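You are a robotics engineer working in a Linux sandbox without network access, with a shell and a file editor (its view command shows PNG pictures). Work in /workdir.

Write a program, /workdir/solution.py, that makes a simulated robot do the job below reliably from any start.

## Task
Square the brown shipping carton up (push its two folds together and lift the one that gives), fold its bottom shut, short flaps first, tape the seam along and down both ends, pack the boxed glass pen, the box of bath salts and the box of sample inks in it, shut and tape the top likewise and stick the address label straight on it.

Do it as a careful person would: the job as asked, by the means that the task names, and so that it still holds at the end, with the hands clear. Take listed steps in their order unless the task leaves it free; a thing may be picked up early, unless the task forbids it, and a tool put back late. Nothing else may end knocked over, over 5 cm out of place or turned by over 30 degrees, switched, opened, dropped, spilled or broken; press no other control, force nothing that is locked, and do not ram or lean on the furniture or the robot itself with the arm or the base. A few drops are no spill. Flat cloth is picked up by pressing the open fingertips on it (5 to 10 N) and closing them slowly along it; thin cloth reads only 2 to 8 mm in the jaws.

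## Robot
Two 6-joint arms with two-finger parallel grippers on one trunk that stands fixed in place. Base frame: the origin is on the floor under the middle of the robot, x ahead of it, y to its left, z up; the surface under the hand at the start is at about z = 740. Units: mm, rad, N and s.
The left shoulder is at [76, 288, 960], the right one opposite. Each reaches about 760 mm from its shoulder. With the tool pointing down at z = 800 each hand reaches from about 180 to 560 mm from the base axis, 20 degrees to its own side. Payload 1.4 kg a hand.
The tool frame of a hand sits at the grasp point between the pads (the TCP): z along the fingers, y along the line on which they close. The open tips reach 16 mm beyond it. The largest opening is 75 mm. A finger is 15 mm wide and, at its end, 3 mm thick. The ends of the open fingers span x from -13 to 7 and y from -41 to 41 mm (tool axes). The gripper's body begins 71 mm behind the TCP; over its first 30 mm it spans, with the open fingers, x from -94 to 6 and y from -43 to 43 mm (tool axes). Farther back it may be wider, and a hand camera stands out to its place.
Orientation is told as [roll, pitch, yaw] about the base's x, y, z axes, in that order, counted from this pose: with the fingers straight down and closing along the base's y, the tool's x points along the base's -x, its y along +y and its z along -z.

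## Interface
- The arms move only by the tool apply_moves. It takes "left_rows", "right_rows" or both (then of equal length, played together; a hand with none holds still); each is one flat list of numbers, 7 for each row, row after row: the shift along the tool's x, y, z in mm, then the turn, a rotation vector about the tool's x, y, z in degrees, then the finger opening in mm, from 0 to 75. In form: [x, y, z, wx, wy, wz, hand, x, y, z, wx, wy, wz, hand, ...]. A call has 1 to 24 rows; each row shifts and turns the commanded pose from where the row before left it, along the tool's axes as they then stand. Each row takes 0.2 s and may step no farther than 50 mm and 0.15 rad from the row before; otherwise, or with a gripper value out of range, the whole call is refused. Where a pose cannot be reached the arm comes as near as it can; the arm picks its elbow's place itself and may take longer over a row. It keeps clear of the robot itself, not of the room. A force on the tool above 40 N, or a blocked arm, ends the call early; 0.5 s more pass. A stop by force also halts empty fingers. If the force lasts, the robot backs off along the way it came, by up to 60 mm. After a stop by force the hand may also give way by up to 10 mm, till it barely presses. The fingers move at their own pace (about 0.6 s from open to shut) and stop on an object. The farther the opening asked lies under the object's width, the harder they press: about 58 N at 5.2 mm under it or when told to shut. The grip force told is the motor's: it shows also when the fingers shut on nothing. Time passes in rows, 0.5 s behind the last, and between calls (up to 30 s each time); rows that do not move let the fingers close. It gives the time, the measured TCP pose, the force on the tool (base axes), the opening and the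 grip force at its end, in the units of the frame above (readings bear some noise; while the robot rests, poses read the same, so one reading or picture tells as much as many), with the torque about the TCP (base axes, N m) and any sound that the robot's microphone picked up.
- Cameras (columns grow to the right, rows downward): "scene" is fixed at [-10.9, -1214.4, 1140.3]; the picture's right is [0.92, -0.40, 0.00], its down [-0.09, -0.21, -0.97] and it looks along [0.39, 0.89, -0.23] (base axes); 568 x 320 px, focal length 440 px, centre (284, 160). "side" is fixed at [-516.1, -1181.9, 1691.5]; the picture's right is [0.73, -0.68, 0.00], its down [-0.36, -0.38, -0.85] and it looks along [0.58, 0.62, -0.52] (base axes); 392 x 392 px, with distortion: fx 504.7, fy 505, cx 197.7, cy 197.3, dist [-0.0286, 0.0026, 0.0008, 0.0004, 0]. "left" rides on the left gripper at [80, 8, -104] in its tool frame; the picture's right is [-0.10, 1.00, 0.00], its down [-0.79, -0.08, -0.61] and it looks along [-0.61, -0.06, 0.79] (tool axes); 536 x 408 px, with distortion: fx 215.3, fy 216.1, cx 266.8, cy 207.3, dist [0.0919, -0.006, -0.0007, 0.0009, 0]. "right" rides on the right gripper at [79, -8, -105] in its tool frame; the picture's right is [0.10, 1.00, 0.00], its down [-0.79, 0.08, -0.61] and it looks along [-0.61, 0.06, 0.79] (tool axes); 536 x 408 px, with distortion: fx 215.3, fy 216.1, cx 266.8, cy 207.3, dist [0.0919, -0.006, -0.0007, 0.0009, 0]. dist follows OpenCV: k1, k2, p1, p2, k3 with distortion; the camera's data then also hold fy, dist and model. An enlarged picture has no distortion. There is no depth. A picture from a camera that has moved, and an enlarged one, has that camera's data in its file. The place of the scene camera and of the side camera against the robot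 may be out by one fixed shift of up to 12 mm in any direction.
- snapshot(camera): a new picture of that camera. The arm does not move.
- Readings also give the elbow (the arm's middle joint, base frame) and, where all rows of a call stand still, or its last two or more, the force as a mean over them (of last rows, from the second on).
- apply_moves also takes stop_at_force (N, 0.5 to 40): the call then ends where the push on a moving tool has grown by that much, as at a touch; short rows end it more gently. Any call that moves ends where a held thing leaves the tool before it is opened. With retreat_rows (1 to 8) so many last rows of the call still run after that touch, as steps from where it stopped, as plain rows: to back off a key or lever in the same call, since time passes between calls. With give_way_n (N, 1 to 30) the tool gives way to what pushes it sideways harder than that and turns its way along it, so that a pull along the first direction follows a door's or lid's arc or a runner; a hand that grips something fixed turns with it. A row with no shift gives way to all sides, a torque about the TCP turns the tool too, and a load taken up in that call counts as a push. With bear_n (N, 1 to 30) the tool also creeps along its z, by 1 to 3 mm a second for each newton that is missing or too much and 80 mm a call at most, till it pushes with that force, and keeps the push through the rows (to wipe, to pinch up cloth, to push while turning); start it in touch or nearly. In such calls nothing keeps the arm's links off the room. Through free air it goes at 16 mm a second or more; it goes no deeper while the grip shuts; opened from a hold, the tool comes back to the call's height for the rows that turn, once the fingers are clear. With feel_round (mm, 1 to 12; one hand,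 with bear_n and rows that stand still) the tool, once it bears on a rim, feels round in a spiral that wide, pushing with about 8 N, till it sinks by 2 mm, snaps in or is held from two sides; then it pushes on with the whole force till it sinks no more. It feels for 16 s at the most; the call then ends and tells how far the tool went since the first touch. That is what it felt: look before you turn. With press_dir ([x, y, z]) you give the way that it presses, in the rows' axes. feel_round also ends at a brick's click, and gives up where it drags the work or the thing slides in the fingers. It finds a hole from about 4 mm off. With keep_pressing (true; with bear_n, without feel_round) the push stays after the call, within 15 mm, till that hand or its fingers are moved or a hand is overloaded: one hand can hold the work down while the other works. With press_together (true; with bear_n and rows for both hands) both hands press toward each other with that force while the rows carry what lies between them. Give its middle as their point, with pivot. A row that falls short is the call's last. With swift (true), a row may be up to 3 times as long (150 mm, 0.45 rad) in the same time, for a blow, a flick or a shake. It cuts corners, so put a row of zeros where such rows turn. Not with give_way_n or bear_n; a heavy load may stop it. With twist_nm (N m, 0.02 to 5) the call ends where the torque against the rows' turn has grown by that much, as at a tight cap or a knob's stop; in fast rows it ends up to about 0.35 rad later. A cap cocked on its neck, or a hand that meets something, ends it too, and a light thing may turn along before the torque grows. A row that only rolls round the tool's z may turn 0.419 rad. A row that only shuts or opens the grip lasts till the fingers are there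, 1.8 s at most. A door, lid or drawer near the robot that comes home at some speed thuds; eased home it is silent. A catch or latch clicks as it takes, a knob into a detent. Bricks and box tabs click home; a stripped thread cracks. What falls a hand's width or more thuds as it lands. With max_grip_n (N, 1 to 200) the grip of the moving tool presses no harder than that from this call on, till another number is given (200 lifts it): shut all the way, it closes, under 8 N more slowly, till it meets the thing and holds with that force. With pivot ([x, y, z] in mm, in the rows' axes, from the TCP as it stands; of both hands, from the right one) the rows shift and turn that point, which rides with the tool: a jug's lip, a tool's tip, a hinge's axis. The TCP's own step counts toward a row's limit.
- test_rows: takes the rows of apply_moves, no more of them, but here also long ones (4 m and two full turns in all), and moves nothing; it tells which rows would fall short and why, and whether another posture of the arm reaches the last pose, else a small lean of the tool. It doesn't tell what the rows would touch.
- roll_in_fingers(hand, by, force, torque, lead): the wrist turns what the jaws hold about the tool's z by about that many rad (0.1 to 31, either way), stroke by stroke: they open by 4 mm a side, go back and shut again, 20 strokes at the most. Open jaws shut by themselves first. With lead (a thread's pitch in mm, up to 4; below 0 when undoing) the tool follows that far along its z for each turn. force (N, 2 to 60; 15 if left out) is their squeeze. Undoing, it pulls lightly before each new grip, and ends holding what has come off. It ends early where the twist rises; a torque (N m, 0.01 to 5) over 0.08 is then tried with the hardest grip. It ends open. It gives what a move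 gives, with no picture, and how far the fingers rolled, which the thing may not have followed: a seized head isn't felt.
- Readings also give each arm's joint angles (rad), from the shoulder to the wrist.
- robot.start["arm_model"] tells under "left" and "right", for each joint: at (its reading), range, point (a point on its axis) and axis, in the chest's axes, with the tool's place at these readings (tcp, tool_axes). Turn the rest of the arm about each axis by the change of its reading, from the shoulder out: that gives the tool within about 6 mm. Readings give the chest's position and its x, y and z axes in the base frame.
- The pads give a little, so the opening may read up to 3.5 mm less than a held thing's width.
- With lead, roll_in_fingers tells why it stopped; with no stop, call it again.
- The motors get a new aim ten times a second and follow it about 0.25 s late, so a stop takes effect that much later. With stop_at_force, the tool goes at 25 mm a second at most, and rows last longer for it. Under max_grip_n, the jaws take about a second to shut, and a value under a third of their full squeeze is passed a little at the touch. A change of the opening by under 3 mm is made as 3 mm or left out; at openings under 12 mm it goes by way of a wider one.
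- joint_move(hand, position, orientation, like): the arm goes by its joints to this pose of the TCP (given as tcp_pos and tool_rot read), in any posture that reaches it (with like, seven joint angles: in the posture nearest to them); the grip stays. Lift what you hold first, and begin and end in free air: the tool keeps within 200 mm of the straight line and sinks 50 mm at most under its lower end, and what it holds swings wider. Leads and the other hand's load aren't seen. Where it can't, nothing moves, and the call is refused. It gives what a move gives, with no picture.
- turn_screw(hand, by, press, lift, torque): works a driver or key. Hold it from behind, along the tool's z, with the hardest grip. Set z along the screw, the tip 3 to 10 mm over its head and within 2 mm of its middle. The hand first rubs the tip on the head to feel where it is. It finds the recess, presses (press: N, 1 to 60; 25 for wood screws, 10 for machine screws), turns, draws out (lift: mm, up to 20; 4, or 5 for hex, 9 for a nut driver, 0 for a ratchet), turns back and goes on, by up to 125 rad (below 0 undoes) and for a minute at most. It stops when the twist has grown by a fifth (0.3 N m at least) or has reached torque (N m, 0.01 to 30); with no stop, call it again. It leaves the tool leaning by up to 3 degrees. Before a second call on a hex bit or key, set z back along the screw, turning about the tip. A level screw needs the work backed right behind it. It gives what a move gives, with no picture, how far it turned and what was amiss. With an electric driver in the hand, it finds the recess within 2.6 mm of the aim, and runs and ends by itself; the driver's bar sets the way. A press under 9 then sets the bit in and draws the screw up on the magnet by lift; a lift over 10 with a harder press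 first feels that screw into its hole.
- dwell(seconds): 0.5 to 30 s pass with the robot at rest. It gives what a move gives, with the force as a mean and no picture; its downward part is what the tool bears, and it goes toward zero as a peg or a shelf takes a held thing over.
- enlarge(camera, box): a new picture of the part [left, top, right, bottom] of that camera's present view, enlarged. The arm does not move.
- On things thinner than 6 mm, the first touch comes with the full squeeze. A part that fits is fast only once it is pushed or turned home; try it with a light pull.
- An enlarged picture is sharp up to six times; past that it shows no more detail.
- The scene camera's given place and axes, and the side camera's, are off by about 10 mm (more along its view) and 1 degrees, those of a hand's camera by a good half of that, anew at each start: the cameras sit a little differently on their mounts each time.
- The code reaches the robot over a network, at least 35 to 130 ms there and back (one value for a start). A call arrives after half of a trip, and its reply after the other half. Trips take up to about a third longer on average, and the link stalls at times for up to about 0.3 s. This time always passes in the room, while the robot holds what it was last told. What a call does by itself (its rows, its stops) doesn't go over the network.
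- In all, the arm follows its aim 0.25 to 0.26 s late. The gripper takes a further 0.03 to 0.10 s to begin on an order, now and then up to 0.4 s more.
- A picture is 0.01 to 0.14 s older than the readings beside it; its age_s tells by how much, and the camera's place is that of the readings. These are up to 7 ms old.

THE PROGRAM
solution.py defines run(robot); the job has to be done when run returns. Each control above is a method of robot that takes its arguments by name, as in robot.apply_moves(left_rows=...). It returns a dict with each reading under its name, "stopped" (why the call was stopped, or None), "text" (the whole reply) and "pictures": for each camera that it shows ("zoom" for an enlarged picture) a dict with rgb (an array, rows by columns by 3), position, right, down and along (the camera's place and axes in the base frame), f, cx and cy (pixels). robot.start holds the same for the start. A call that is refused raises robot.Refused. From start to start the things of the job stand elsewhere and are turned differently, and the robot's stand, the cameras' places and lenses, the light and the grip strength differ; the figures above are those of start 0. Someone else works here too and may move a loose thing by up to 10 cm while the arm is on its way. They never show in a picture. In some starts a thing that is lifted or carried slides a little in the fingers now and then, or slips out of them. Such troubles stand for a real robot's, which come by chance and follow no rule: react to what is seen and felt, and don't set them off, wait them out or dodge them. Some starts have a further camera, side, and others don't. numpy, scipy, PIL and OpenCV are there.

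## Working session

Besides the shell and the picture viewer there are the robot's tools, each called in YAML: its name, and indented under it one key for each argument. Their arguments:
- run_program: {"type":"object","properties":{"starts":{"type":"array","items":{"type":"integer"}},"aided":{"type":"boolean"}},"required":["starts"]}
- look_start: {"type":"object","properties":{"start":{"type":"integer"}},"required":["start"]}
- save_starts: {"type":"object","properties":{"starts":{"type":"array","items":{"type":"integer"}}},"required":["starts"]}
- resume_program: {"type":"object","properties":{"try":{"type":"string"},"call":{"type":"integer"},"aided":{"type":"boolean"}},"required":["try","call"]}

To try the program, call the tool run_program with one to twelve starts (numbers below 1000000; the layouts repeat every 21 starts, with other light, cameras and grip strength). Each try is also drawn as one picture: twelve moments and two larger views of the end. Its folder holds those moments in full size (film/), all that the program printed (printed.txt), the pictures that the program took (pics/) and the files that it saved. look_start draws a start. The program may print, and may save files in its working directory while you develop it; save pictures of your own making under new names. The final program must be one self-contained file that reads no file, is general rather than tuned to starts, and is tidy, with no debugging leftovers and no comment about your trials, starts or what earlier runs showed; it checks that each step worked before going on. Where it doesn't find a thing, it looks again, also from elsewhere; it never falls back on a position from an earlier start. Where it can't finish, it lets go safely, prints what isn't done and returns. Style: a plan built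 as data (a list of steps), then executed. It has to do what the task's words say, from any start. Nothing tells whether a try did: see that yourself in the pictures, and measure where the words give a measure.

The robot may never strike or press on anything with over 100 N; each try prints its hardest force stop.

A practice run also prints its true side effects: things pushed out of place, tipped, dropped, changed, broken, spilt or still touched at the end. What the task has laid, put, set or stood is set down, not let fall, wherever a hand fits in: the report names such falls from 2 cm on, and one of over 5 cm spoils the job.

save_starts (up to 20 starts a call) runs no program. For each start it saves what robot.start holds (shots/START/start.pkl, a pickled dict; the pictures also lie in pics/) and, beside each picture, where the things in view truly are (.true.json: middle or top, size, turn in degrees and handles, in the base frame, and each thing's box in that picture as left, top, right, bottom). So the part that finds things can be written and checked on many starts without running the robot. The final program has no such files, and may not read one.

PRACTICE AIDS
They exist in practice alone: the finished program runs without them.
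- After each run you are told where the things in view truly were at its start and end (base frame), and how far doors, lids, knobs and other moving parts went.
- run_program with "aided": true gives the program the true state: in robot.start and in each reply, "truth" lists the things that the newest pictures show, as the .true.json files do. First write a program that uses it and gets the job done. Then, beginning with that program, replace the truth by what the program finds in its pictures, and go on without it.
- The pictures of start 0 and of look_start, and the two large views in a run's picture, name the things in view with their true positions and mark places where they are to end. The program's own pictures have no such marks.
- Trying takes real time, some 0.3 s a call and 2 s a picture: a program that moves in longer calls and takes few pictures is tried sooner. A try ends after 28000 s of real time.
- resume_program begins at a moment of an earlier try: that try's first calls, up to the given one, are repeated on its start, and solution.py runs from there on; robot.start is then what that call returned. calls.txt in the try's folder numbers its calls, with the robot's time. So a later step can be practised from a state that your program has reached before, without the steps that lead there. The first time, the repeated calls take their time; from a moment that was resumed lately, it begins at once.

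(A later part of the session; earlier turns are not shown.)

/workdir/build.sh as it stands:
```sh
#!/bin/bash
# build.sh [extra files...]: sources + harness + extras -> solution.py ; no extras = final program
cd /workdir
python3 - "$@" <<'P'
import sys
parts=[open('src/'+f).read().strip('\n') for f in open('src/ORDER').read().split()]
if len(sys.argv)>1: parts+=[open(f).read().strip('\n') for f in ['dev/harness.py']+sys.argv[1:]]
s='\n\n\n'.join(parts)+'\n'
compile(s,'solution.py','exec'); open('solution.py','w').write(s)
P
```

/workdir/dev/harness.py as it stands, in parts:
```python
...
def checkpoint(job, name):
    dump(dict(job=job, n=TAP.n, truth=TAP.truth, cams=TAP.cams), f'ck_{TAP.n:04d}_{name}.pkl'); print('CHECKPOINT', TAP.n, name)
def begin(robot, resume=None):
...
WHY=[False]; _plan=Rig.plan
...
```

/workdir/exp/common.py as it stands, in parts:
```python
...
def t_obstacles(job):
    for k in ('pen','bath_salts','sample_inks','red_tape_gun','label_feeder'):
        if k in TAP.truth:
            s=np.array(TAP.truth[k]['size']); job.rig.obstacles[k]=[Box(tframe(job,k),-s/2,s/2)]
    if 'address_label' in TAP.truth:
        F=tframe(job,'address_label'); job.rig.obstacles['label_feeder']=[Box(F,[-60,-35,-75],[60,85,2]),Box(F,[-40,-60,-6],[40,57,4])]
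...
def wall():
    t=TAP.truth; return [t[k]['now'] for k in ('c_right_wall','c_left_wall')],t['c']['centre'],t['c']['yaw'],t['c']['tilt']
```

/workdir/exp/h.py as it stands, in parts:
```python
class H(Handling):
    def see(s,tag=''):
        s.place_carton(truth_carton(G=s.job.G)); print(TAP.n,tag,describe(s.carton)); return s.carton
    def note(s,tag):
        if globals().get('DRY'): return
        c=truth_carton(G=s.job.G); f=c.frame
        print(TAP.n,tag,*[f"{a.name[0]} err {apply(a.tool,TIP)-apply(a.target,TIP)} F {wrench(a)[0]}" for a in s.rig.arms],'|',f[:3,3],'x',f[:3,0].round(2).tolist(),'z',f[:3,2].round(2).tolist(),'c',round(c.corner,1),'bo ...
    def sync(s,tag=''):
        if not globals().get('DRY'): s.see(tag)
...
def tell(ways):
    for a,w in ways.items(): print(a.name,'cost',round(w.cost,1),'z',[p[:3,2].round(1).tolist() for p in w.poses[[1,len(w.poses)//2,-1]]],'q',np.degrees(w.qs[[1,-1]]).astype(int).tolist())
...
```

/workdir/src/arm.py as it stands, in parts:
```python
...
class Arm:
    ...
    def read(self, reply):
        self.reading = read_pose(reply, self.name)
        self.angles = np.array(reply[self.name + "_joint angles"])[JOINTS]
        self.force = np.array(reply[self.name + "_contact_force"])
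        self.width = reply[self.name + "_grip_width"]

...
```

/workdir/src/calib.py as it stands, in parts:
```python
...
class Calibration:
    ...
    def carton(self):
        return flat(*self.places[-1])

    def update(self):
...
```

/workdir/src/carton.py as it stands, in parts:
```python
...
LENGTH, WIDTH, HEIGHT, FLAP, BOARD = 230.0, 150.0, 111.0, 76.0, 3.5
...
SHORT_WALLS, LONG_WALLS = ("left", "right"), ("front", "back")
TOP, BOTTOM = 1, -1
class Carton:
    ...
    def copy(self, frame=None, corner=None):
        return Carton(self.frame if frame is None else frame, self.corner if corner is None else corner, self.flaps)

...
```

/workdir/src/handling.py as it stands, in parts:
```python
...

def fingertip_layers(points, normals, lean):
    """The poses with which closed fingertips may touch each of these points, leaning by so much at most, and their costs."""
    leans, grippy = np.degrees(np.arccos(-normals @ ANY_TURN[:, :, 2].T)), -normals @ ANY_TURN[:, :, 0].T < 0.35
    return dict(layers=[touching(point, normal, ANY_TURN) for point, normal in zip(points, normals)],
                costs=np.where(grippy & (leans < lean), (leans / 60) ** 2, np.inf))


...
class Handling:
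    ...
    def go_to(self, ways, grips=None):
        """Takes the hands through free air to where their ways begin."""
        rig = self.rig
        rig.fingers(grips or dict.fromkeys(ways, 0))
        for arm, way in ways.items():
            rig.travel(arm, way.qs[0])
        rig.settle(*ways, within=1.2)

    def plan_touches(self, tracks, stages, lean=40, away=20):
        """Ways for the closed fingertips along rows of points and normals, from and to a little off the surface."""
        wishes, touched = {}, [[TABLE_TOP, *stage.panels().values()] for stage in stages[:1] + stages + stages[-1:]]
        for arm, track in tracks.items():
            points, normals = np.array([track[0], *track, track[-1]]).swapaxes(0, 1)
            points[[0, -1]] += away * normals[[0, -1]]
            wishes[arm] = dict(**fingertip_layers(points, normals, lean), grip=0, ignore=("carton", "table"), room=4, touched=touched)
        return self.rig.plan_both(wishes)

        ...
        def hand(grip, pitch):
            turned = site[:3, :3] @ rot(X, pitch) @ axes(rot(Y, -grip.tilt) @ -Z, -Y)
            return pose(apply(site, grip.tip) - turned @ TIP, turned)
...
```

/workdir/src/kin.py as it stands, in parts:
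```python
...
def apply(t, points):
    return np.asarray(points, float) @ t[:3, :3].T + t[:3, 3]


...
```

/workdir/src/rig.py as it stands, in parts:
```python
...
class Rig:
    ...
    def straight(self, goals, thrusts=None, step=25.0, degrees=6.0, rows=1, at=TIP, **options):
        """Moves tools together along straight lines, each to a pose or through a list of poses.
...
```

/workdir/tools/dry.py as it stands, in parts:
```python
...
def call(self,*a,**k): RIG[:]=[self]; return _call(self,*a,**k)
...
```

resume_program:
  try: "025_start4"
  call: 125
  aided: true

```text
start 4: the program ran to its end; ended at 309 s after 13 calls; force stops 0; side effects: none; picture: runs/028_start4/film.png
truly, at the start (base frame, mm): brown shipping carton middle [353.0, -154.0, 742.0], turned -77.0 degrees; boxed glass pen middle [313.0, 116.0, 756.0], turned 73.0 degrees; brown shipping carton inside top [305.0, -165.0, 818.0], turned -77.0 degrees; box of bath salts middle [478.0, 219.0, 760.0], turned -14.0 degrees; box of sample inks middle [436.0, 91.0, 762.0], turned -161.0 degrees; address label middle [581.0, 65.0, 815.0], turned -85.0 degrees; brown shipping carton left wall middle [344.0, -115.0, 748.0], turned to 2.0 degrees (shut 90.0, open 0.0); brown shipping carton front bottom flap middle [262.0, -175.0, 742.0], turned to 0.0 degrees (shut 90.0, open 0.0); brown shipping carton back wall middle [386.0, -301.0, 751.0], turned to 178.0 degrees (shut 90.0, open 0.0); brown shipping carton left bottom flap middle [257.0, -135.0, 748.0], turned to 0.0 degrees (shut 90.0, open 0.0); brown shipping carton back bottom flap middle [295.0, -321.0, 751.0], turned to 0.0 degrees (shut 90.0, open 0.0); brown shipping carton front top flap middle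 [445.0, -134.0, 742.0], turned to 0.0 degrees (shut 90.0, open 0.0); brown shipping carton left top flap middle [432.0, -95.0, 748.0], turned to 0.0 degrees (shut 90.0, open 0.0); brown shipping carton right wall middle [395.0, -340.0, 744.0], turned to 2.0 degrees (shut 90.0, open 0.0); brown shipping carton back top flap middle [478.0, -280.0, 751.0], turned to 0.0 degrees (shut 90.0, open 0.0); brown shipping carton right bottom flap middle [307.0, -359.0, 744.0], turned to -0.0 degrees (shut 90.0, open 0.0)
truly, at the end (base frame, mm): brown shipping carton middle [338.0, -193.0, 871.0], turned -86.0 degrees; boxed glass pen middle [295.0, 322.0, 756.0], turned 79.0 degrees; brown shipping carton inside top [415.0, -187.0, 921.0], turned -86.0 degrees; box of bath salts middle [502.0, 368.0, 760.0], turned -1.0 degrees; box of sample inks middle [412.0, 321.0, 762.0], turned -151.0 degrees; address label middle [581.0, 65.0, 815.0], turned -85.0 degrees; brown shipping carton right wall middle [423.0, -296.0, 871.0], turned to 95.5 degrees (shut 90.0, open 0.0); brown shipping carton left wall middle [405.0, -63.0, 871.0], turned to 95.5 degrees (shut 90.0, open 0.0); brown shipping carton right bottom flap middle [423.0, -296.0, 961.0], turned to 0.0 degrees (shut 90.0, open 0.0); brown shipping carton left top flap middle [405.0, -64.0, 782.0], turned to 0.8 degrees (shut 90.0, open 0.0); brown shipping carton left bottom flap middle [405.0, -63.0, 961.0], turned to 0.0 degrees (shut 90.0, open 0.0); brown shipping carton right top flap middle [423.0, -296.0, 782.0], turned to 0.0 degrees (shut 90.0, open 0.0); brown shipping carton back wall middle [490.0, -167.0, 871.0], turned to 84.5 degrees (shut 90.0, open 0.0); brown shipping carton front bottom flap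 middle [339.0, -193.0, 965.0], turned to 0.2 degrees (shut 90.0, open 0.0); brown shipping carton back top flap middle [490.0, -167.0, 778.0], turned to 0.0 degrees (shut 90.0, open 0.0); brown shipping carton back bottom flap middle [490.0, -167.0, 965.0], turned to 0.0 degrees (shut 90.0, open 0.0)
truly, parts that move: brown shipping carton left wall turns from 90 (shut) to 0 (open) degrees: 2 at the start, 2 to 95.7 on the way, 95.5 at the end; brown shipping carton front bottom flap turns from 90 (shut) to 0 (open) degrees: 0 at the start, 0 to 0.2 on the way, 0.2 at the end; brown shipping carton back wall turns from 90 (shut) to 0 (open) degrees: 178 at the start, 84.3 to 178 on the way, 84.5 at the end; brown shipping carton left bottom flap turns from 90 (shut) to 0 (open) degrees: 0 at the start, 0 to 0 on the way, 0 at the end; brown shipping carton back bottom flap turns from 90 (shut) to 0 (open) degrees: 0 at the start, 0 to 0 on the way, 0 at the end; brown shipping carton front top flap turns from 90 (shut) to 0 (open) degrees: 0 at the start, 0 to 0.3 on the way, 0.3 at the end; brown shipping carton left top flap turns from 90 (shut) to 0 (open) degrees: 0 at the start, 0 to 0.8 on the way, 0.8 at the end; brown shipping carton right wall turns from 90 (shut) to 0 (open) degrees: 2 at the start, 2 to 95.7 on the way, 95.5 at the end
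125  at [ 397.5 -210.   818.7] x [-0.23, -0.97, 0.0] z [0.97, -0.23, -0.0] corner 92.6 bot(f,r,b,l) [0.2 0.  0.  0. ] top [0.3 0.  0.  0.8]
  no plan right 17 layers: 10:reach(-4) 11:reach(-8) 12:reach(-11) 13:reach(-15) 14:reach(-19) 15:reach(-17) 16:reach(-24)
  no plan right 17 layers: 10:reach(-4) 11:reach(-8) 12:reach(-11) 13:reach(-15) 14:reach(-19) 15:reach(-17) 16:reach(-24)
[75, 0]
left cost 8.8 z [[0.0, -1.0, -0.2], [-0.0, -1.0, -0.0], [0.1, -1.0, -0.1]] q [[34, 47, 120, -58, 37, -61], [22, 42, 125, -67, 28, 37]]
right cost 13.9 z [[0.3, 0.9, -0.3], [0.3, 0.9, -0.3], [0.3, 0.9, -0.3]] q [[-40, 55, 111, 64, 27, 80], [-30, 51, 99, 64, 21, 75]]
133 clamped l err [-3.7 -3.4  0.3] F [-1.3 -6.4 -0.2] r err [0.8 0.3 0.8] F [ 2.1  6.3 -1. ] | [ 398.  -211.7  819. ] x [-0.22, -0.98, -0.0] z [0.98, -0.22, -0.0] c 92.1 bot [0 0 0 0] top [0 0 0 1]
134 carried l err [-7.9 -3.1 -6.4] F [-0.7 -5.4  1. ] r err [ 0.5 -0.8 -2.2] F [ 1.3  7.3 -0.5] | [ 399.  -201.5  883.5] x [-0.12, -0.99, 0.08] z [0.91, -0.14, -0.39] c 88.8 bot [0 0 0 0] top [0 0 0 1]
135 carried l err [-3.2 -3.1 -3.8] F [ 0.2 -5.9  0.3] r err [-1.1  0.9 -2.9] F [ 0.9  6.7 -0.7] | [ 405.9 -188.   915.3] x [-0.02, -1.0, 0.08] z [0.6, -0.08, -0.79] c 92.6 bot [0 0 0 0] top [0 0 0 1]
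136 carried l err [-1.6 -2.6 -0.8] F [ 0.8 -6.2  0.2] r err [-1.8  1.1 -2.9] F [ 0.5  6.9 -0.3] | [ 411.  -177.8  909.5] x [0.06, -1.0, 0.04] z [0.27, -0.02, -0.96] c 94.1 bot [0 0 0 0] top [0 0 0 1]
137 carried l err [ 0.2 -1.9 -0.2] F [ 0.9 -6.2  0.2] r err [-2.5  0.8 -3. ] F [ 2.1  7.3 -0.7] | [ 415.1 -171.1  872. ] x [0.09, -1.0, 0.0] z [0.01, 0.0, -1.0] c 95.7 bot [0 0 0 0] top [0 0 0 1]
138 free at [ 416.3 -171.6  871.4] x [0.09, -1.0, -0.0] z [-0.0, 0.0, -1.0] corner 95.5 bot(f,r,b,l) [0.2 0.  0.  0. ] top [0.3 0.  0.  0.8]
CHECKPOINT 138 up
```

```bash
cd /workdir
python3 - <<'P'
s=open('/workdir/src/handling.py').read()
s=s.replace("def fingertip_layers(points, normals, lean):","def fingertip_layers(points, normals, lean, flat_side=0.35):")
s=s.replace("ANY_TURN[:, :, 0].T < 0.35","ANY_TURN[:, :, 0].T < flat_side")
s=s.replace("def plan_touches(self, tracks, stages, lean=40, away=20):","def plan_touches(self, tracks, stages, away=20, **limits):").replace("fingertip_layers(points, normals, lean), grip=0, ignore","fingertip_layers(points, normals, **limits), grip=0, ignore")
s+='''
    def plan_folding(self, strokes, angles, radii):
        """Ways for the closed fingertips to fold flaps through these angles, or None.

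        Strokes give for each hand a flap and the place along its crease."""
        stages = [self.carton.copy() for _ in angles]
        for stage, angle in zip(stages, angles):
            stage.flaps.update({flap: angle for flap, _ in strokes.values()})
        tracks = {arm: [(apply(stage.flap(*flap), [place, BOARD / 2, radius]), stage.flap(*flap)[:3, 1]) for stage, radius in zip(stages, radii)]
                  for arm, (flap, place) in strokes.items()}
        ways = self.plan_touches(tracks, stages, away=14, lean=80, flat_side=1)
        return ways and (ways, {arm: -np.array(track)[:, 1] for arm, track in tracks.items()}, stages[-1])
'''
open('/workdir/src/handling.py','w').write(s)
P
cat > exp/e15.py <<'P'
def side_of(c,arm,walls): return max(walls,key=lambda w: arm.side*c.wall(w)[1,3])
def run(robot):
    WHY[0]=True
    job=begin(robot,'028*/ck_0138*'); rig=job.rig; L,R=rig.arms; h=hand(job); t_obstacles(job); dry=globals().get('DRY')
    c=h.see()
    A=np.array([0,15,30,45,60,75,90,105,118,130,118,105,90,75]); r=np.interp(A,[0,90,130],[62,56,52])
    ways,push,end=h.plan_folding({a:((side_of(c,a,SHORT_WALLS),BOTTOM),0) for a in rig.arms},A,r); tell(ways)
    for a,w in ways.items(): print([(push[a][k]@w.poses[k+1][:3,:3]).round(1).tolist() for k in (0,3,6,9)])
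    h.go_to(ways); F=3.0*np.minimum(A,50)/r; F[10:]*=[.7,.4,.1,0]
    for k in range(len(A)):
        rig.straight({a:w.poses[k+1] for a,w in ways.items()},{a:push[a][k]*F[k] for a in ways},rows=3); h.note(A[k])
        if k==9: rig.call('dwell',seconds=15); h.note('held')
    rig.straight({a:w.poses[-1] for a,w in ways.items()}); h.sync('free'); checkpoint(job,'short')
P
./build.sh exp/common.py exp/h.py exp/e15.py && python3 tools/dry.py 4 2>&1 | tail -12
```

```text
138  at [ 416.3 -171.6  871.4] x [0.09, -1.0, -0.0] z [-0.0, 0.0, -1.0] corner 95.5 bot(f,r,b,l) [0.2 0.  0.  0. ] top [0.3 0.  0.  0.8]
left cost 10.7 z [[0.1, -0.5, -0.8], [0.1, -0.5, -0.8], [0.1, -0.5, -0.8]] q [[40, 32, 62, 60, 68, -35], [44, 44, 47, 60, 70, -31]]
right cost 13.7 z [[0.4, 0.7, -0.6], [0.0, 0.5, -0.9], [0.2, 0.7, -0.7]] q [[-18, 10, 98, 60, 34, -76], [-4, 13, 96, 62, 47, -78]]
[[-0.8, 0.0, 0.5], [-0.2, 0.0, 1.0], [0.5, -0.0, 0.8], [1.0, -0.0, 0.3]]
[[-0.4, 0.6, 0.7], [0.0, 0.3, 1.0], [0.5, 0.0, 0.9], [0.9, -0.1, 0.4]]
CHECKPOINT 158 short
dry ok: robot s 29 cpu s 2
```

```bash
cd /workdir && ls && wc -l src/* dev/* exp/* tools/*
```

```text
build.sh
dev
exp
pics
runs
shots
solution.py
src
start0
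tools
     1 src/ORDER
   184 src/arm.py
   158 src/calib.py
    97 src/cam.py
    59 src/carton.py
    76 src/fit.py
   195 src/handling.py
   212 src/kin.py
   292 src/rig.py
   113 dev/harness.py
    34 exp/base0.py
    86 exp/base1.py
    39 exp/common.py
    24 exp/e1.py
    20 exp/e10.py
    18 exp/e11.py
    11 exp/e12.py
     5 exp/e13.py
    19 exp/e14.py
    13 exp/e15.py
    22 exp/e2.py
     8 exp/e3.py
     8 exp/e4.py
    15 exp/e5.py
     7 exp/e6.py
    25 exp/e7.py
     9 exp/e8.py
    12 exp/e9.py
    35 exp/h.py
    34 exp/man.py
    32 exp/sq.py
    60 tools/calib1.py
    32 tools/calib2.py
    22 tools/dry.py
     2 tools/finger.npy
    47 tools/finger.py
    13 tools/lib.py
    25 tools/maps.py
    12 tools/mont.py
    15 tools/stiff.py
     9 tools/truths.py
  2100 total
```

```bash
cd /workdir && cat src/kin.py src/arm.py
```

```text
import re
from collections import namedtuple
from functools import cached_property

import cv2
import numpy as np
from scipy.ndimage import gaussian_filter1d, map_coordinates
from scipy.spatial.transform import Rotation

# ----------------------------------------------------------------------------------------------------------------------
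# Geometry
# ----------------------------------------------------------------------------------------------------------------------

TABLE = 740.0
DOWN = np.diag([-1.0, 1.0, -1.0])
X, Y, Z = np.eye(3)


class Trouble(Exception):
    """A step cannot be done, or did not work."""


def unit(v):
    v = np.asarray(v, float)
    return v / np.linalg.norm(v)


def skew(w):
    return np.array([[0, -w[2], w[1]], [w[2], 0, -w[0]], [-w[1], w[0], 0]])


def expm(w):
    angle = np.sqrt(w @ w)
    if angle < 1e-12:
        return np.eye(3)
    k = skew(w / angle)
    return np.eye(3) + np.sin(angle) * k + (1 - np.cos(angle)) * (k @ k)


def logm(r):
    w = np.array([r[2, 1] - r[1, 2], r[0, 2] - r[2, 0], r[1, 0] - r[0, 1]]) / 2
    sine, cosine = np.sqrt(w @ w), (r[0, 0] + r[1, 1] + r[2, 2] - 1) / 2
    if cosine < -0.99:
        return Rotation.from_matrix(r).as_rotvec()
    return w * (np.arctan2(sine, cosine) / sine if sine > 1e-9 else 1.0)


def rot(axis, degrees):
    return expm(unit(axis) * np.radians(degrees))


def spun(axis, angles):
    """Rotations about one axis by many angles in rad."""
    k, angles = skew(axis), np.asarray(angles)[..., None, None]
    return np.eye(3) + np.sin(angles) * k + (1 - np.cos(angles)) * (k @ k)


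def angle_about(axis, a, b):
    """The angle in rad that turns a toward b about an axis."""
    return np.arctan2(np.cross(a, b) @ axis, (a * b).sum(axis=-1) - (a @ axis) * (b @ axis))


def pose(p=(0, 0, 0), r=np.eye(3)):
    t = np.eye(4)
    t[:3, :3], t[:3, 3] = r, p
    return t


def poses_of(places, turns):
    """Many poses at once."""
    t = np.zeros(np.broadcast_shapes(np.shape(places)[:-1], np.shape(turns)[:-2]) + (4, 4))
    t[..., :3, :3], t[..., :3, 3], t[..., 3, 3] = turns, places, 1
    return t


def inv(t):
    return pose(-t[:3, :3].T @ t[:3, 3], t[:3, :3].T)


def apply(t, points):
    return np.asarray(points, float) @ t[:3, :3].T + t[:3, 3]


def axes(z, x):
    """The rotation whose z axis is z and whose x axis is as near to x as it can be."""
    z = unit(z)
    x = unit(np.asarray(x, float) - z * np.dot(x, z))
    return np.column_stack([x, np.cross(z, x), z])


def twist(v):
    """The pose for three shifts in mm and a rotation vector in degrees."""
    return pose(v[:3], expm(np.radians(v[3:6])))


def turn(point, axis, degrees):
    """The motion about an axis through a point."""
    r = rot(axis, degrees)
    return pose(np.asarray(point, float) - r @ point, r)


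def shifted(t, by):
    return pose(t[:3, 3] + by, t[:3, :3])


def flat(x, y, yaw, z=TABLE):
    return pose([x, y, z], rot(Z, yaw))


def heading(v):
    return np.degrees(np.arctan2(v[1], v[0]))


def wrap(degrees, period=360):
    return (degrees + period / 2) % period - period / 2


def blend(a, b, s):
    return pose(a[:3, 3] + s * (b[:3, 3] - a[:3, 3]), a[:3, :3] @ expm(s * logm(a[:3, :3].T @ b[:3, :3])))


def gap(a, b):
    """Distance in mm and angle in degrees between two poses."""
    return np.linalg.norm(a[:3, 3] - b[:3, 3]), np.degrees(np.linalg.norm(logm(a[:3, :3].T @ b[:3, :3])))


def line(poses, step=25.0, degrees=6.0):
    """Poses in small steps along the straight lines through the given ones, without the first."""
    result = []
    for a, b in zip(poses, poses[1:]):
        distance, angle = gap(a, b)
        n = int(max(1, np.ceil(distance / step), np.ceil(angle / degrees)))
        result += [blend(a, b, (k + 1) / n) for k in range(n)]
    return result


class Box:
    """A box about the origin of a frame."""

    def __init__(self, frame, low, high):
        low, high = np.array(low, float), np.array(high, float)
        self.frame, self.half = frame @ pose((low + high) / 2), (high - low) / 2

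    def distance(self, points):
        d = np.abs((points - self.frame[:3, 3]) @ self.frame[:3, :3]) - self.half
        return np.sqrt((np.maximum(d, 0) ** 2).sum(axis=-1)) + np.minimum(d.max(axis=-1), 0)

    def balls(self, radius):
        """Balls that fill the box, as rows of x, y, z and radius."""
        radius = min(radius, max(self.half.min(), 8.0))
        spans = [np.linspace(-1, 1, int(np.ceil(h / radius))) * (h - radius) if h > radius else [0.0] for h in self.half]
        centres = np.stack(np.meshgrid(*spans), axis=-1).reshape(-1, 3)
        return np.column_stack([apply(self.frame, centres), np.full(len(centres), radius * 1.15)])


def moved(t, balls):
    return np.column_stack([apply(t, balls[:, :3]), balls[:, 3]])


class Chain:
    """The kinematics of a six-joint arm, in the base frame."""

    def __init__(self, q0, points, spins, tool, low, high):
        self.q0, self.points, self.spins, self.tool, self.low, self.high = q0, points, spins, tool, low, high
        self.k1 = np.array([skew(a) for a in spins])
        self.k2 = self.k1 @ self.k1

    def motions(self, qs):
        """For rows of joint angles, how each link has moved from the model's posture."""
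        d = (np.atleast_2d(qs) - self.q0)[..., None, None]
        r = np.eye(3) + np.sin(d) * self.k1 + (1 - np.cos(d)) * self.k2
        t = np.zeros(r.shape[:2] + (4, 4))
        t[..., :3, :3], t[..., 3, 3] = r, 1
        t[..., :3, 3] = self.points - (r @ self.points[..., None])[..., 0]
        for j in range(1, 6):
            t[:, j] = t[:, j - 1] @ t[:, j]
        return t

    def forward(self, q):
        return self.motions(q)[0, 5] @ self.tool

    def jacobians(self, qs):
        links = self.motions(qs)
        tools = links[:, 5] @ self.tool
        x, y, z = np.moveaxis((links[..., :3, :3] @ self.spins[..., None])[..., 0], -1, 0)
        reach = tools[:, None, :3, 3] - (links[..., :3, :3] @ self.points[..., None])[..., 0] - links[..., :3, 3]
        u, v, w = np.moveaxis(reach, -1, 0)
        return tools, np.stack([y * w - z * v, z * u - x * w, x * v - y * u, x, y, z], axis=1)

    def inverse(self, goals):
        """The joint angles for many poses, and how far they keep from their limits (below 0: out of reach)."""
        p, s = self.points, self.spins
        motion = np.reshape(goals, (-1, 4, 4)) @ inv(self.tool)
        wrist = p[5] + s[5] * np.dot(p[4] - p[5], s[5])
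        place = motion[:, :3, :3] @ wrist + motion[:, :3, 3] - p[0]
        swing = angle_about(s[0], wrist - p[0], place)
        back = spun(s[0], -swing)
        place, spin = (back @ place[..., None])[..., 0] + p[0], back @ motion[:, :3, :3]
        way, hand = spin @ s[5], np.sign(np.cross(s[4], s[5]) @ s[1])
        bend = np.arcsin(np.clip(hand * way @ s[1], -1, 1)) - np.arcsin(hand * s[5] @ s[1])
        pitch = angle_about(s[1], s[5], way)
        roll = angle_about(s[5], s[4], spun(s[4], -bend) @ spun(s[1], -pitch) @ spin @ s[4])
        span = place - spun(s[1], pitch) @ (wrist - p[3]) - p[1]
        upper, lower = p[2] - p[1], p[3] - p[2]
        cosine = ((span ** 2).sum(axis=1) - upper @ upper - lower @ lower) / 2 / np.sqrt((upper @ upper) * (lower @ lower))
        crook = angle_about(s[1], upper, lower)
        elbow = np.sign(crook) * np.arccos(np.clip(cosine, -1, 1)) - crook
        lift = angle_about(s[1], upper + spun(s[1], elbow) @ lower, span)
        qs = self.q0 + np.column_stack([swing, lift, elbow * np.sign(s[2] @ s[1]),
                                        (pitch - lift - elbow) * np.sign(s[3] @ s[1]), bend, roll])
        qs = wrap(qs, 2 * np.pi)
        return qs, np.minimum(qs - self.low, self.high - qs).min(axis=1)
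# ----------------------------------------------------------------------------------------------------------------------
# The arms
# ----------------------------------------------------------------------------------------------------------------------

HANDS = ("left", "right")
JOINTS = [0, 1, 3, 4, 5, 6]
STIFFNESS = np.array([80.0, 80, 80, 10, 10, 10])                  # N m per rad
FRICTION = np.radians([0.18, 0.65, 0.4, 0.25, 0.45, 0.35])        # how far a moving joint trails its aim
PLAY = np.radians([0.11, 0.045, 0.05, 0.04, 0.03, 0.07])          # how far a link trails its motor
SAG = np.radians([0, 0.045, 0, 0.3, 0.3, 0.3])                    # rad per N m
LINK_MASSES = np.array([1.4, 1.0, 0.45, 0.4, 0.9])
ERROR_SPREAD = np.r_[[2.0] * 6, 5, 5, 4, 0.4, 0.4, 0.7, 0.7, 0.7, 0.3, 0.3, 0.3]   # joints, base, camera mount
FINGER = np.array([[-37.7, 0, -30], [-25.4, 0, -10], [-12.3, 0, 8], [-4, 0, 16], [6.2, 0.9, 16], [6.6, 2.7, 8],
                   [6, 6.7, -12], [6.6, 11, -24], [6.6, 16.1, -36], [5.9, 22, -48]])
FINGER_BASES = (np.array([[6.1, 22.6, -56], [6, 24.2, -70], [-25, 24.4, -70]]),
                np.array([[7.9, 22.8, -56], [6.4, 24, -62], [-25, 24, -62]]))
FINGER_BALLS = np.array([[3, 1.5, 12, 4], [-3, 1.5, 12, 4], [1, 2.5, 3, 5], [-10, 2.5, 3, 5], [0, 4, -10, 6],
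                         [-18, 4, -10, 6], [-2, 7, -26, 8], [-26, 6, -26, 8], [-6, 11, -42, 12], [-36, 10, -44, 12],
                         [-6, 12, -60, 12], [-32, 12, -60, 12], [-58, 12, -60, 12], [-82, 12, -62, 12]])
PALM_BALLS = np.array([[x, y, -86, 18] for x in (-78, -44, -10) for y in (-27, 0, 27)]
                      + [[-44, 0, -120, 36], [5, 0, -123, 9], [28, 0, -119, 9], [52, 0, -115, 9], [84, 0, -110, 22]])
TIP = np.array([1.0, 0, 16])
TIP_CORNERS = np.vstack([FINGER[2:6], FINGER[4:6] * [1, -1, 1]]) - TIP


def read_pose(reply, name):
    return pose(reply[name + "_tcp_pos"], Rotation.from_euler("xyz", reply[name + "_tool_rot"]).as_matrix() @ DOWN)


class Arm:
    """One arm. Its angles are those of its links; the motors read them with the errors found by calibration."""

    def __init__(self, name, start):
        self.name, self.side = name, 1 if name == "left" else -1
        model, chest = start["arm_model"][name], pose(start["chest position"], np.array(start["chest axes"]).T)
        tool = np.array(model["tool_axes"])
        low, high = np.array(model["range"])[JOINTS].T
        self.motors = Chain(np.array(model["at"])[JOINTS], apply(chest, np.array(model["point"])[JOINTS]),
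                            np.array([chest[:3, :3] @ unit(model["axis"][j]) for j in JOINTS]),
                            chest @ pose(model["tcp"], axes(tool[2], tool[0])), low, high)
        self.mount = pose([79.2, 7.7 * self.side, -104.5], axes([-0.61, -0.06 * self.side, 0.79], [-0.1 * self.side, 1, 0]))
        self.lens, self.grey = Picture(start["pictures"][name]), np.array([128.0, 126, 116])
        self.grip = 75.0
        self.carry()
        self.way, self.lead, self.push = np.zeros(6), np.zeros(6), np.zeros(6)
        self.errors = np.zeros(len(ERROR_SPREAD))
        self.read(start)
        self.calibrate(self.errors)
        self.resume()

    def read(self, reply):
        self.reading = read_pose(reply, self.name)
        self.angles = np.array(reply[self.name + "_joint angles"])[JOINTS]
        self.force = np.array(reply[self.name + "_contact_force"])
        self.width = reply[self.name + "_grip_width"]

    def carry(self, balls=(), weight=0.0, middle=(0, 0, 0)):
        """Tells what the hand holds: the balls that fill it, its weight and the middle of its mass, in the tool's frame."""
        self.held, self.weight, self.middle = np.reshape(balls, (-1, 4)), weight, np.array(middle, float)

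    def resume(self):
        """Takes the place where the arm stands as its aim."""
        self.sent, self.goal = self.reading, self.q
        self.way, self.lead, self.push, self.thrust = np.zeros(6), np.zeros(6), np.zeros(6), np.zeros(3)

    def base(self, errors):
        foot = pose(self.motors.points[0])
        return foot @ twist(np.r_[errors[6:11], 0]) @ inv(foot)

    def calibrate(self, errors):
        if hasattr(self, "goal"):
            self.goal = self.goal + np.radians(errors[:6] - self.errors[:6])
        self.errors, m, base = errors, self.motors, self.base(errors)
        offset, margin = np.radians(errors[:6]), np.array([0.1, 0.1, 0.08, 0.05, 0.05, 0.06])
        self.chain = Chain(m.q0, apply(base, m.points), m.spins @ base[:3, :3].T, base @ m.tool,
                           np.maximum(m.low + offset + margin, [-9, -9, 0.5, -9, -9, -9]), m.high + offset - margin)
        self.camera = self.mount @ twist(errors[11:])
        p = self.chain.points
        crook = p[2] + 60 * unit(unit(p[2] - p[1]) + np.cross(unit(p[3] - p[2]), self.chain.spins[2]))
        links = [(1, p[1] + s * (p[2] - p[1]), 42) for s in (0, 0.25, 0.5, 0.75, 1)]
        links += [(2, crook + s * (p[3] - crook), 38) for s in np.linspace(0, 1, 6)]
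        wrist = p[5] + self.chain.spins[5] * np.dot(p[4] - p[5], self.chain.spins[5])
        links += [(3, p[3], 42), (3, (p[3] + p[4]) / 2, 38), (3, wrist + 58 * unit(p[4] - wrist), 40), (4, wrist, 42)]
        self.link_of = np.array([j for j, _, _ in links])
        self.link_balls = np.array([[*centre, radius] for _, centre, radius in links])

    def sag(self, q):
        """How far gravity bends each joint beyond its motor."""
        m = self.motors
        links = m.motions(q)[0]
        p = (links[:, :3, :3] @ m.points[..., None])[..., 0] + links[:, :3, 3]
        spins = (links[:, :3, :3] @ m.spins[..., None])[..., 0]
        middles = np.vstack([(p[1:4] + p[2:5]) / 2, p[5], apply(links[5] @ m.tool, [[-30, 0, -90], self.middle])])
        masses = np.triu(np.ones((6, 6)), -1) * np.r_[LINK_MASSES, self.weight / 9.81]
        moment = masses @ middles - masses.sum(axis=1, keepdims=True) * p
        return SAG * 9.81e-3 * (moment[:, 0] * spins[:, 1] - moment[:, 1] * spins[:, 0])

    @property
    def bent(self):
        """The links' angles, but for the calibrated offsets."""
        return self.angles + self.sag(self.angles) - PLAY * self.way

    @property
    def q(self):
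        return self.bent + np.radians(self.errors[:6])

    @property
    def tool(self):
        return self.chain.forward(self.q)

    @property
    def target(self):
        return self.chain.forward(self.goal)

    def aim(self, q):
        """The pose to command so that the links come to these angles."""
        motor = q - np.radians(self.errors[:6])
        motor = motor - self.sag(motor) + (FRICTION + PLAY) * self.way + self.lead + self.push
        motor = motor + self.bend_for(q, self.weight * Z, self.middle)
        return self.motors.forward(np.clip(motor, self.motors.low + 0.01, self.motors.high - 0.01))

    def bend_for(self, q, force, at=TIP):
        """How far the joints' aims must lie ahead for a point of the tool to push with this force."""
        tool, jac = (a[0] for a in self.chain.jacobians(q))
        return jac.T @ np.r_[force, np.cross(tool[:3, :3] @ at, force)] * 1e-3 / STIFFNESS

    def hand_balls(self, grip=None):
        """The balls that fill the hand, those of the fingertips last."""
        finger = FINGER_BALLS[::-1] + [0, (self.grip if grip is None else grip) / 2, 0, 0]
        return np.vstack([PALM_BALLS, np.stack([finger, finger * [1, -1, 1, 1]], axis=1).reshape(-1, 4)])

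    def balls(self, qs, grip=None):
        """Centres and radii of the balls that fill the arm, the hand and what it holds, for rows of angles."""
        links = self.chain.motions(qs)
        hand = moved(self.chain.tool, np.vstack([self.held, self.hand_balls(grip)]))
        frames = links[:, self.link_of]
        arm = (frames[..., :3, :3] @ self.link_balls[:, :3, None])[..., 0] + frames[..., :3, 3]
        tool = hand[:, :3] @ links[:, 5, :3, :3].transpose(0, 2, 1) + links[:, 5, None, :3, 3]
        return np.concatenate([arm, tool], axis=1), np.r_[self.link_balls[:, 3], hand[:, 3]]

    def finger_outline(self, opening):
        """The outline of both fingers as the hand's camera sees it, in the tool's frame, dark on its right."""
        outlines = []
        for base, side in zip(FINGER_BASES, (self.side, -self.side)):
            points = (np.vstack([FINGER, base]) + [0, opening / 2, 0]) * [1, side, 1]
            outlines.append(points if side > 0 else points[::-1])
        return outlines

    def find_mount(self, picture):
        """Finds where the camera sits on the hand from the outline of the open fingers."""
        outline = apply(inv(self.mount), np.vstack([chain_of(o) for o in self.finger_outline(self.width)]))
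        darkness = -np.log(picture.rgb.mean(axis=2) + 15)
        index, part = along(outline, 6)
        way = outline[index, 1] - outline[index, 0]
        points = outline[index, 0] + part[:, None] * way
        normal = (picture.project(points + 0.01 * way) - picture.project(points))[:, ::-1] * [-1, 1]
        normal *= 3 / np.linalg.norm(normal, axis=1, keepdims=True)
        shifts = np.mgrid[-14:14.1:1, -14:14.1:1, -21:21.1:1.5].reshape(3, -1).T
        pixels = picture.project((points - shifts[:, None]).reshape(-1, 3)).reshape(len(shifts), -1, 2)
        soft = cv2.GaussianBlur(darkness, (0, 0), 1)
        contrast = np.clip(sample(soft, pixels + normal) - sample(soft, pixels - normal), -0.5, 0.5).mean(axis=1)
        x = np.r_[shifts[contrast.argmax()], 0, 0, 0]
        for search, scale in ((4, 0.8), (3, 0.5), (2, 0.3)):
            edges = Edges(picture, darkness, apply(inv(twist(x)), outline), search, 0.05, spacing=3)
            x, _ = solve(lambda x: edges.residuals(apply(inv(twist(x)), outline)), x, [6, 6, 8, 0.35, 0.35, 0.35], scale=scale)
        share = edges.support(apply(inv(twist(x)), outline)).sum() / edges.expected.sum()
        if share > 0.7:
            self.mount = self.mount @ twist(x)
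            self.calibrate(self.errors)
        return share > 0.7

    def own_mask(self, picture):
        """The pixels of the hand's camera that show the hand itself."""
        mask = np.zeros((picture.height, picture.width), np.uint8)
        corners = np.array([[x, y, z] for x in (8, -94) for y in (-46, 46) for z in (-60, -104)])
        for points in self.finger_outline(self.width) + [corners]:
            pixels = picture.project(apply(inv(self.camera), points))
            cv2.fillConvexPoly(mask, cv2.convexHull(pixels.round().astype(np.int32)), 1)
        return cv2.dilate(mask, np.ones((9, 9), np.uint8)) > 0

    def follow(self, poses):
        """Joint angles along a row of poses, or None where the arm cannot follow it."""
        qs, slack = self.chain.inverse(poses)
        return qs if slack.min() > -0.03 and np.abs(np.diff(np.vstack([self.goal, qs]), axis=0)).max() < 0.7 else None
```

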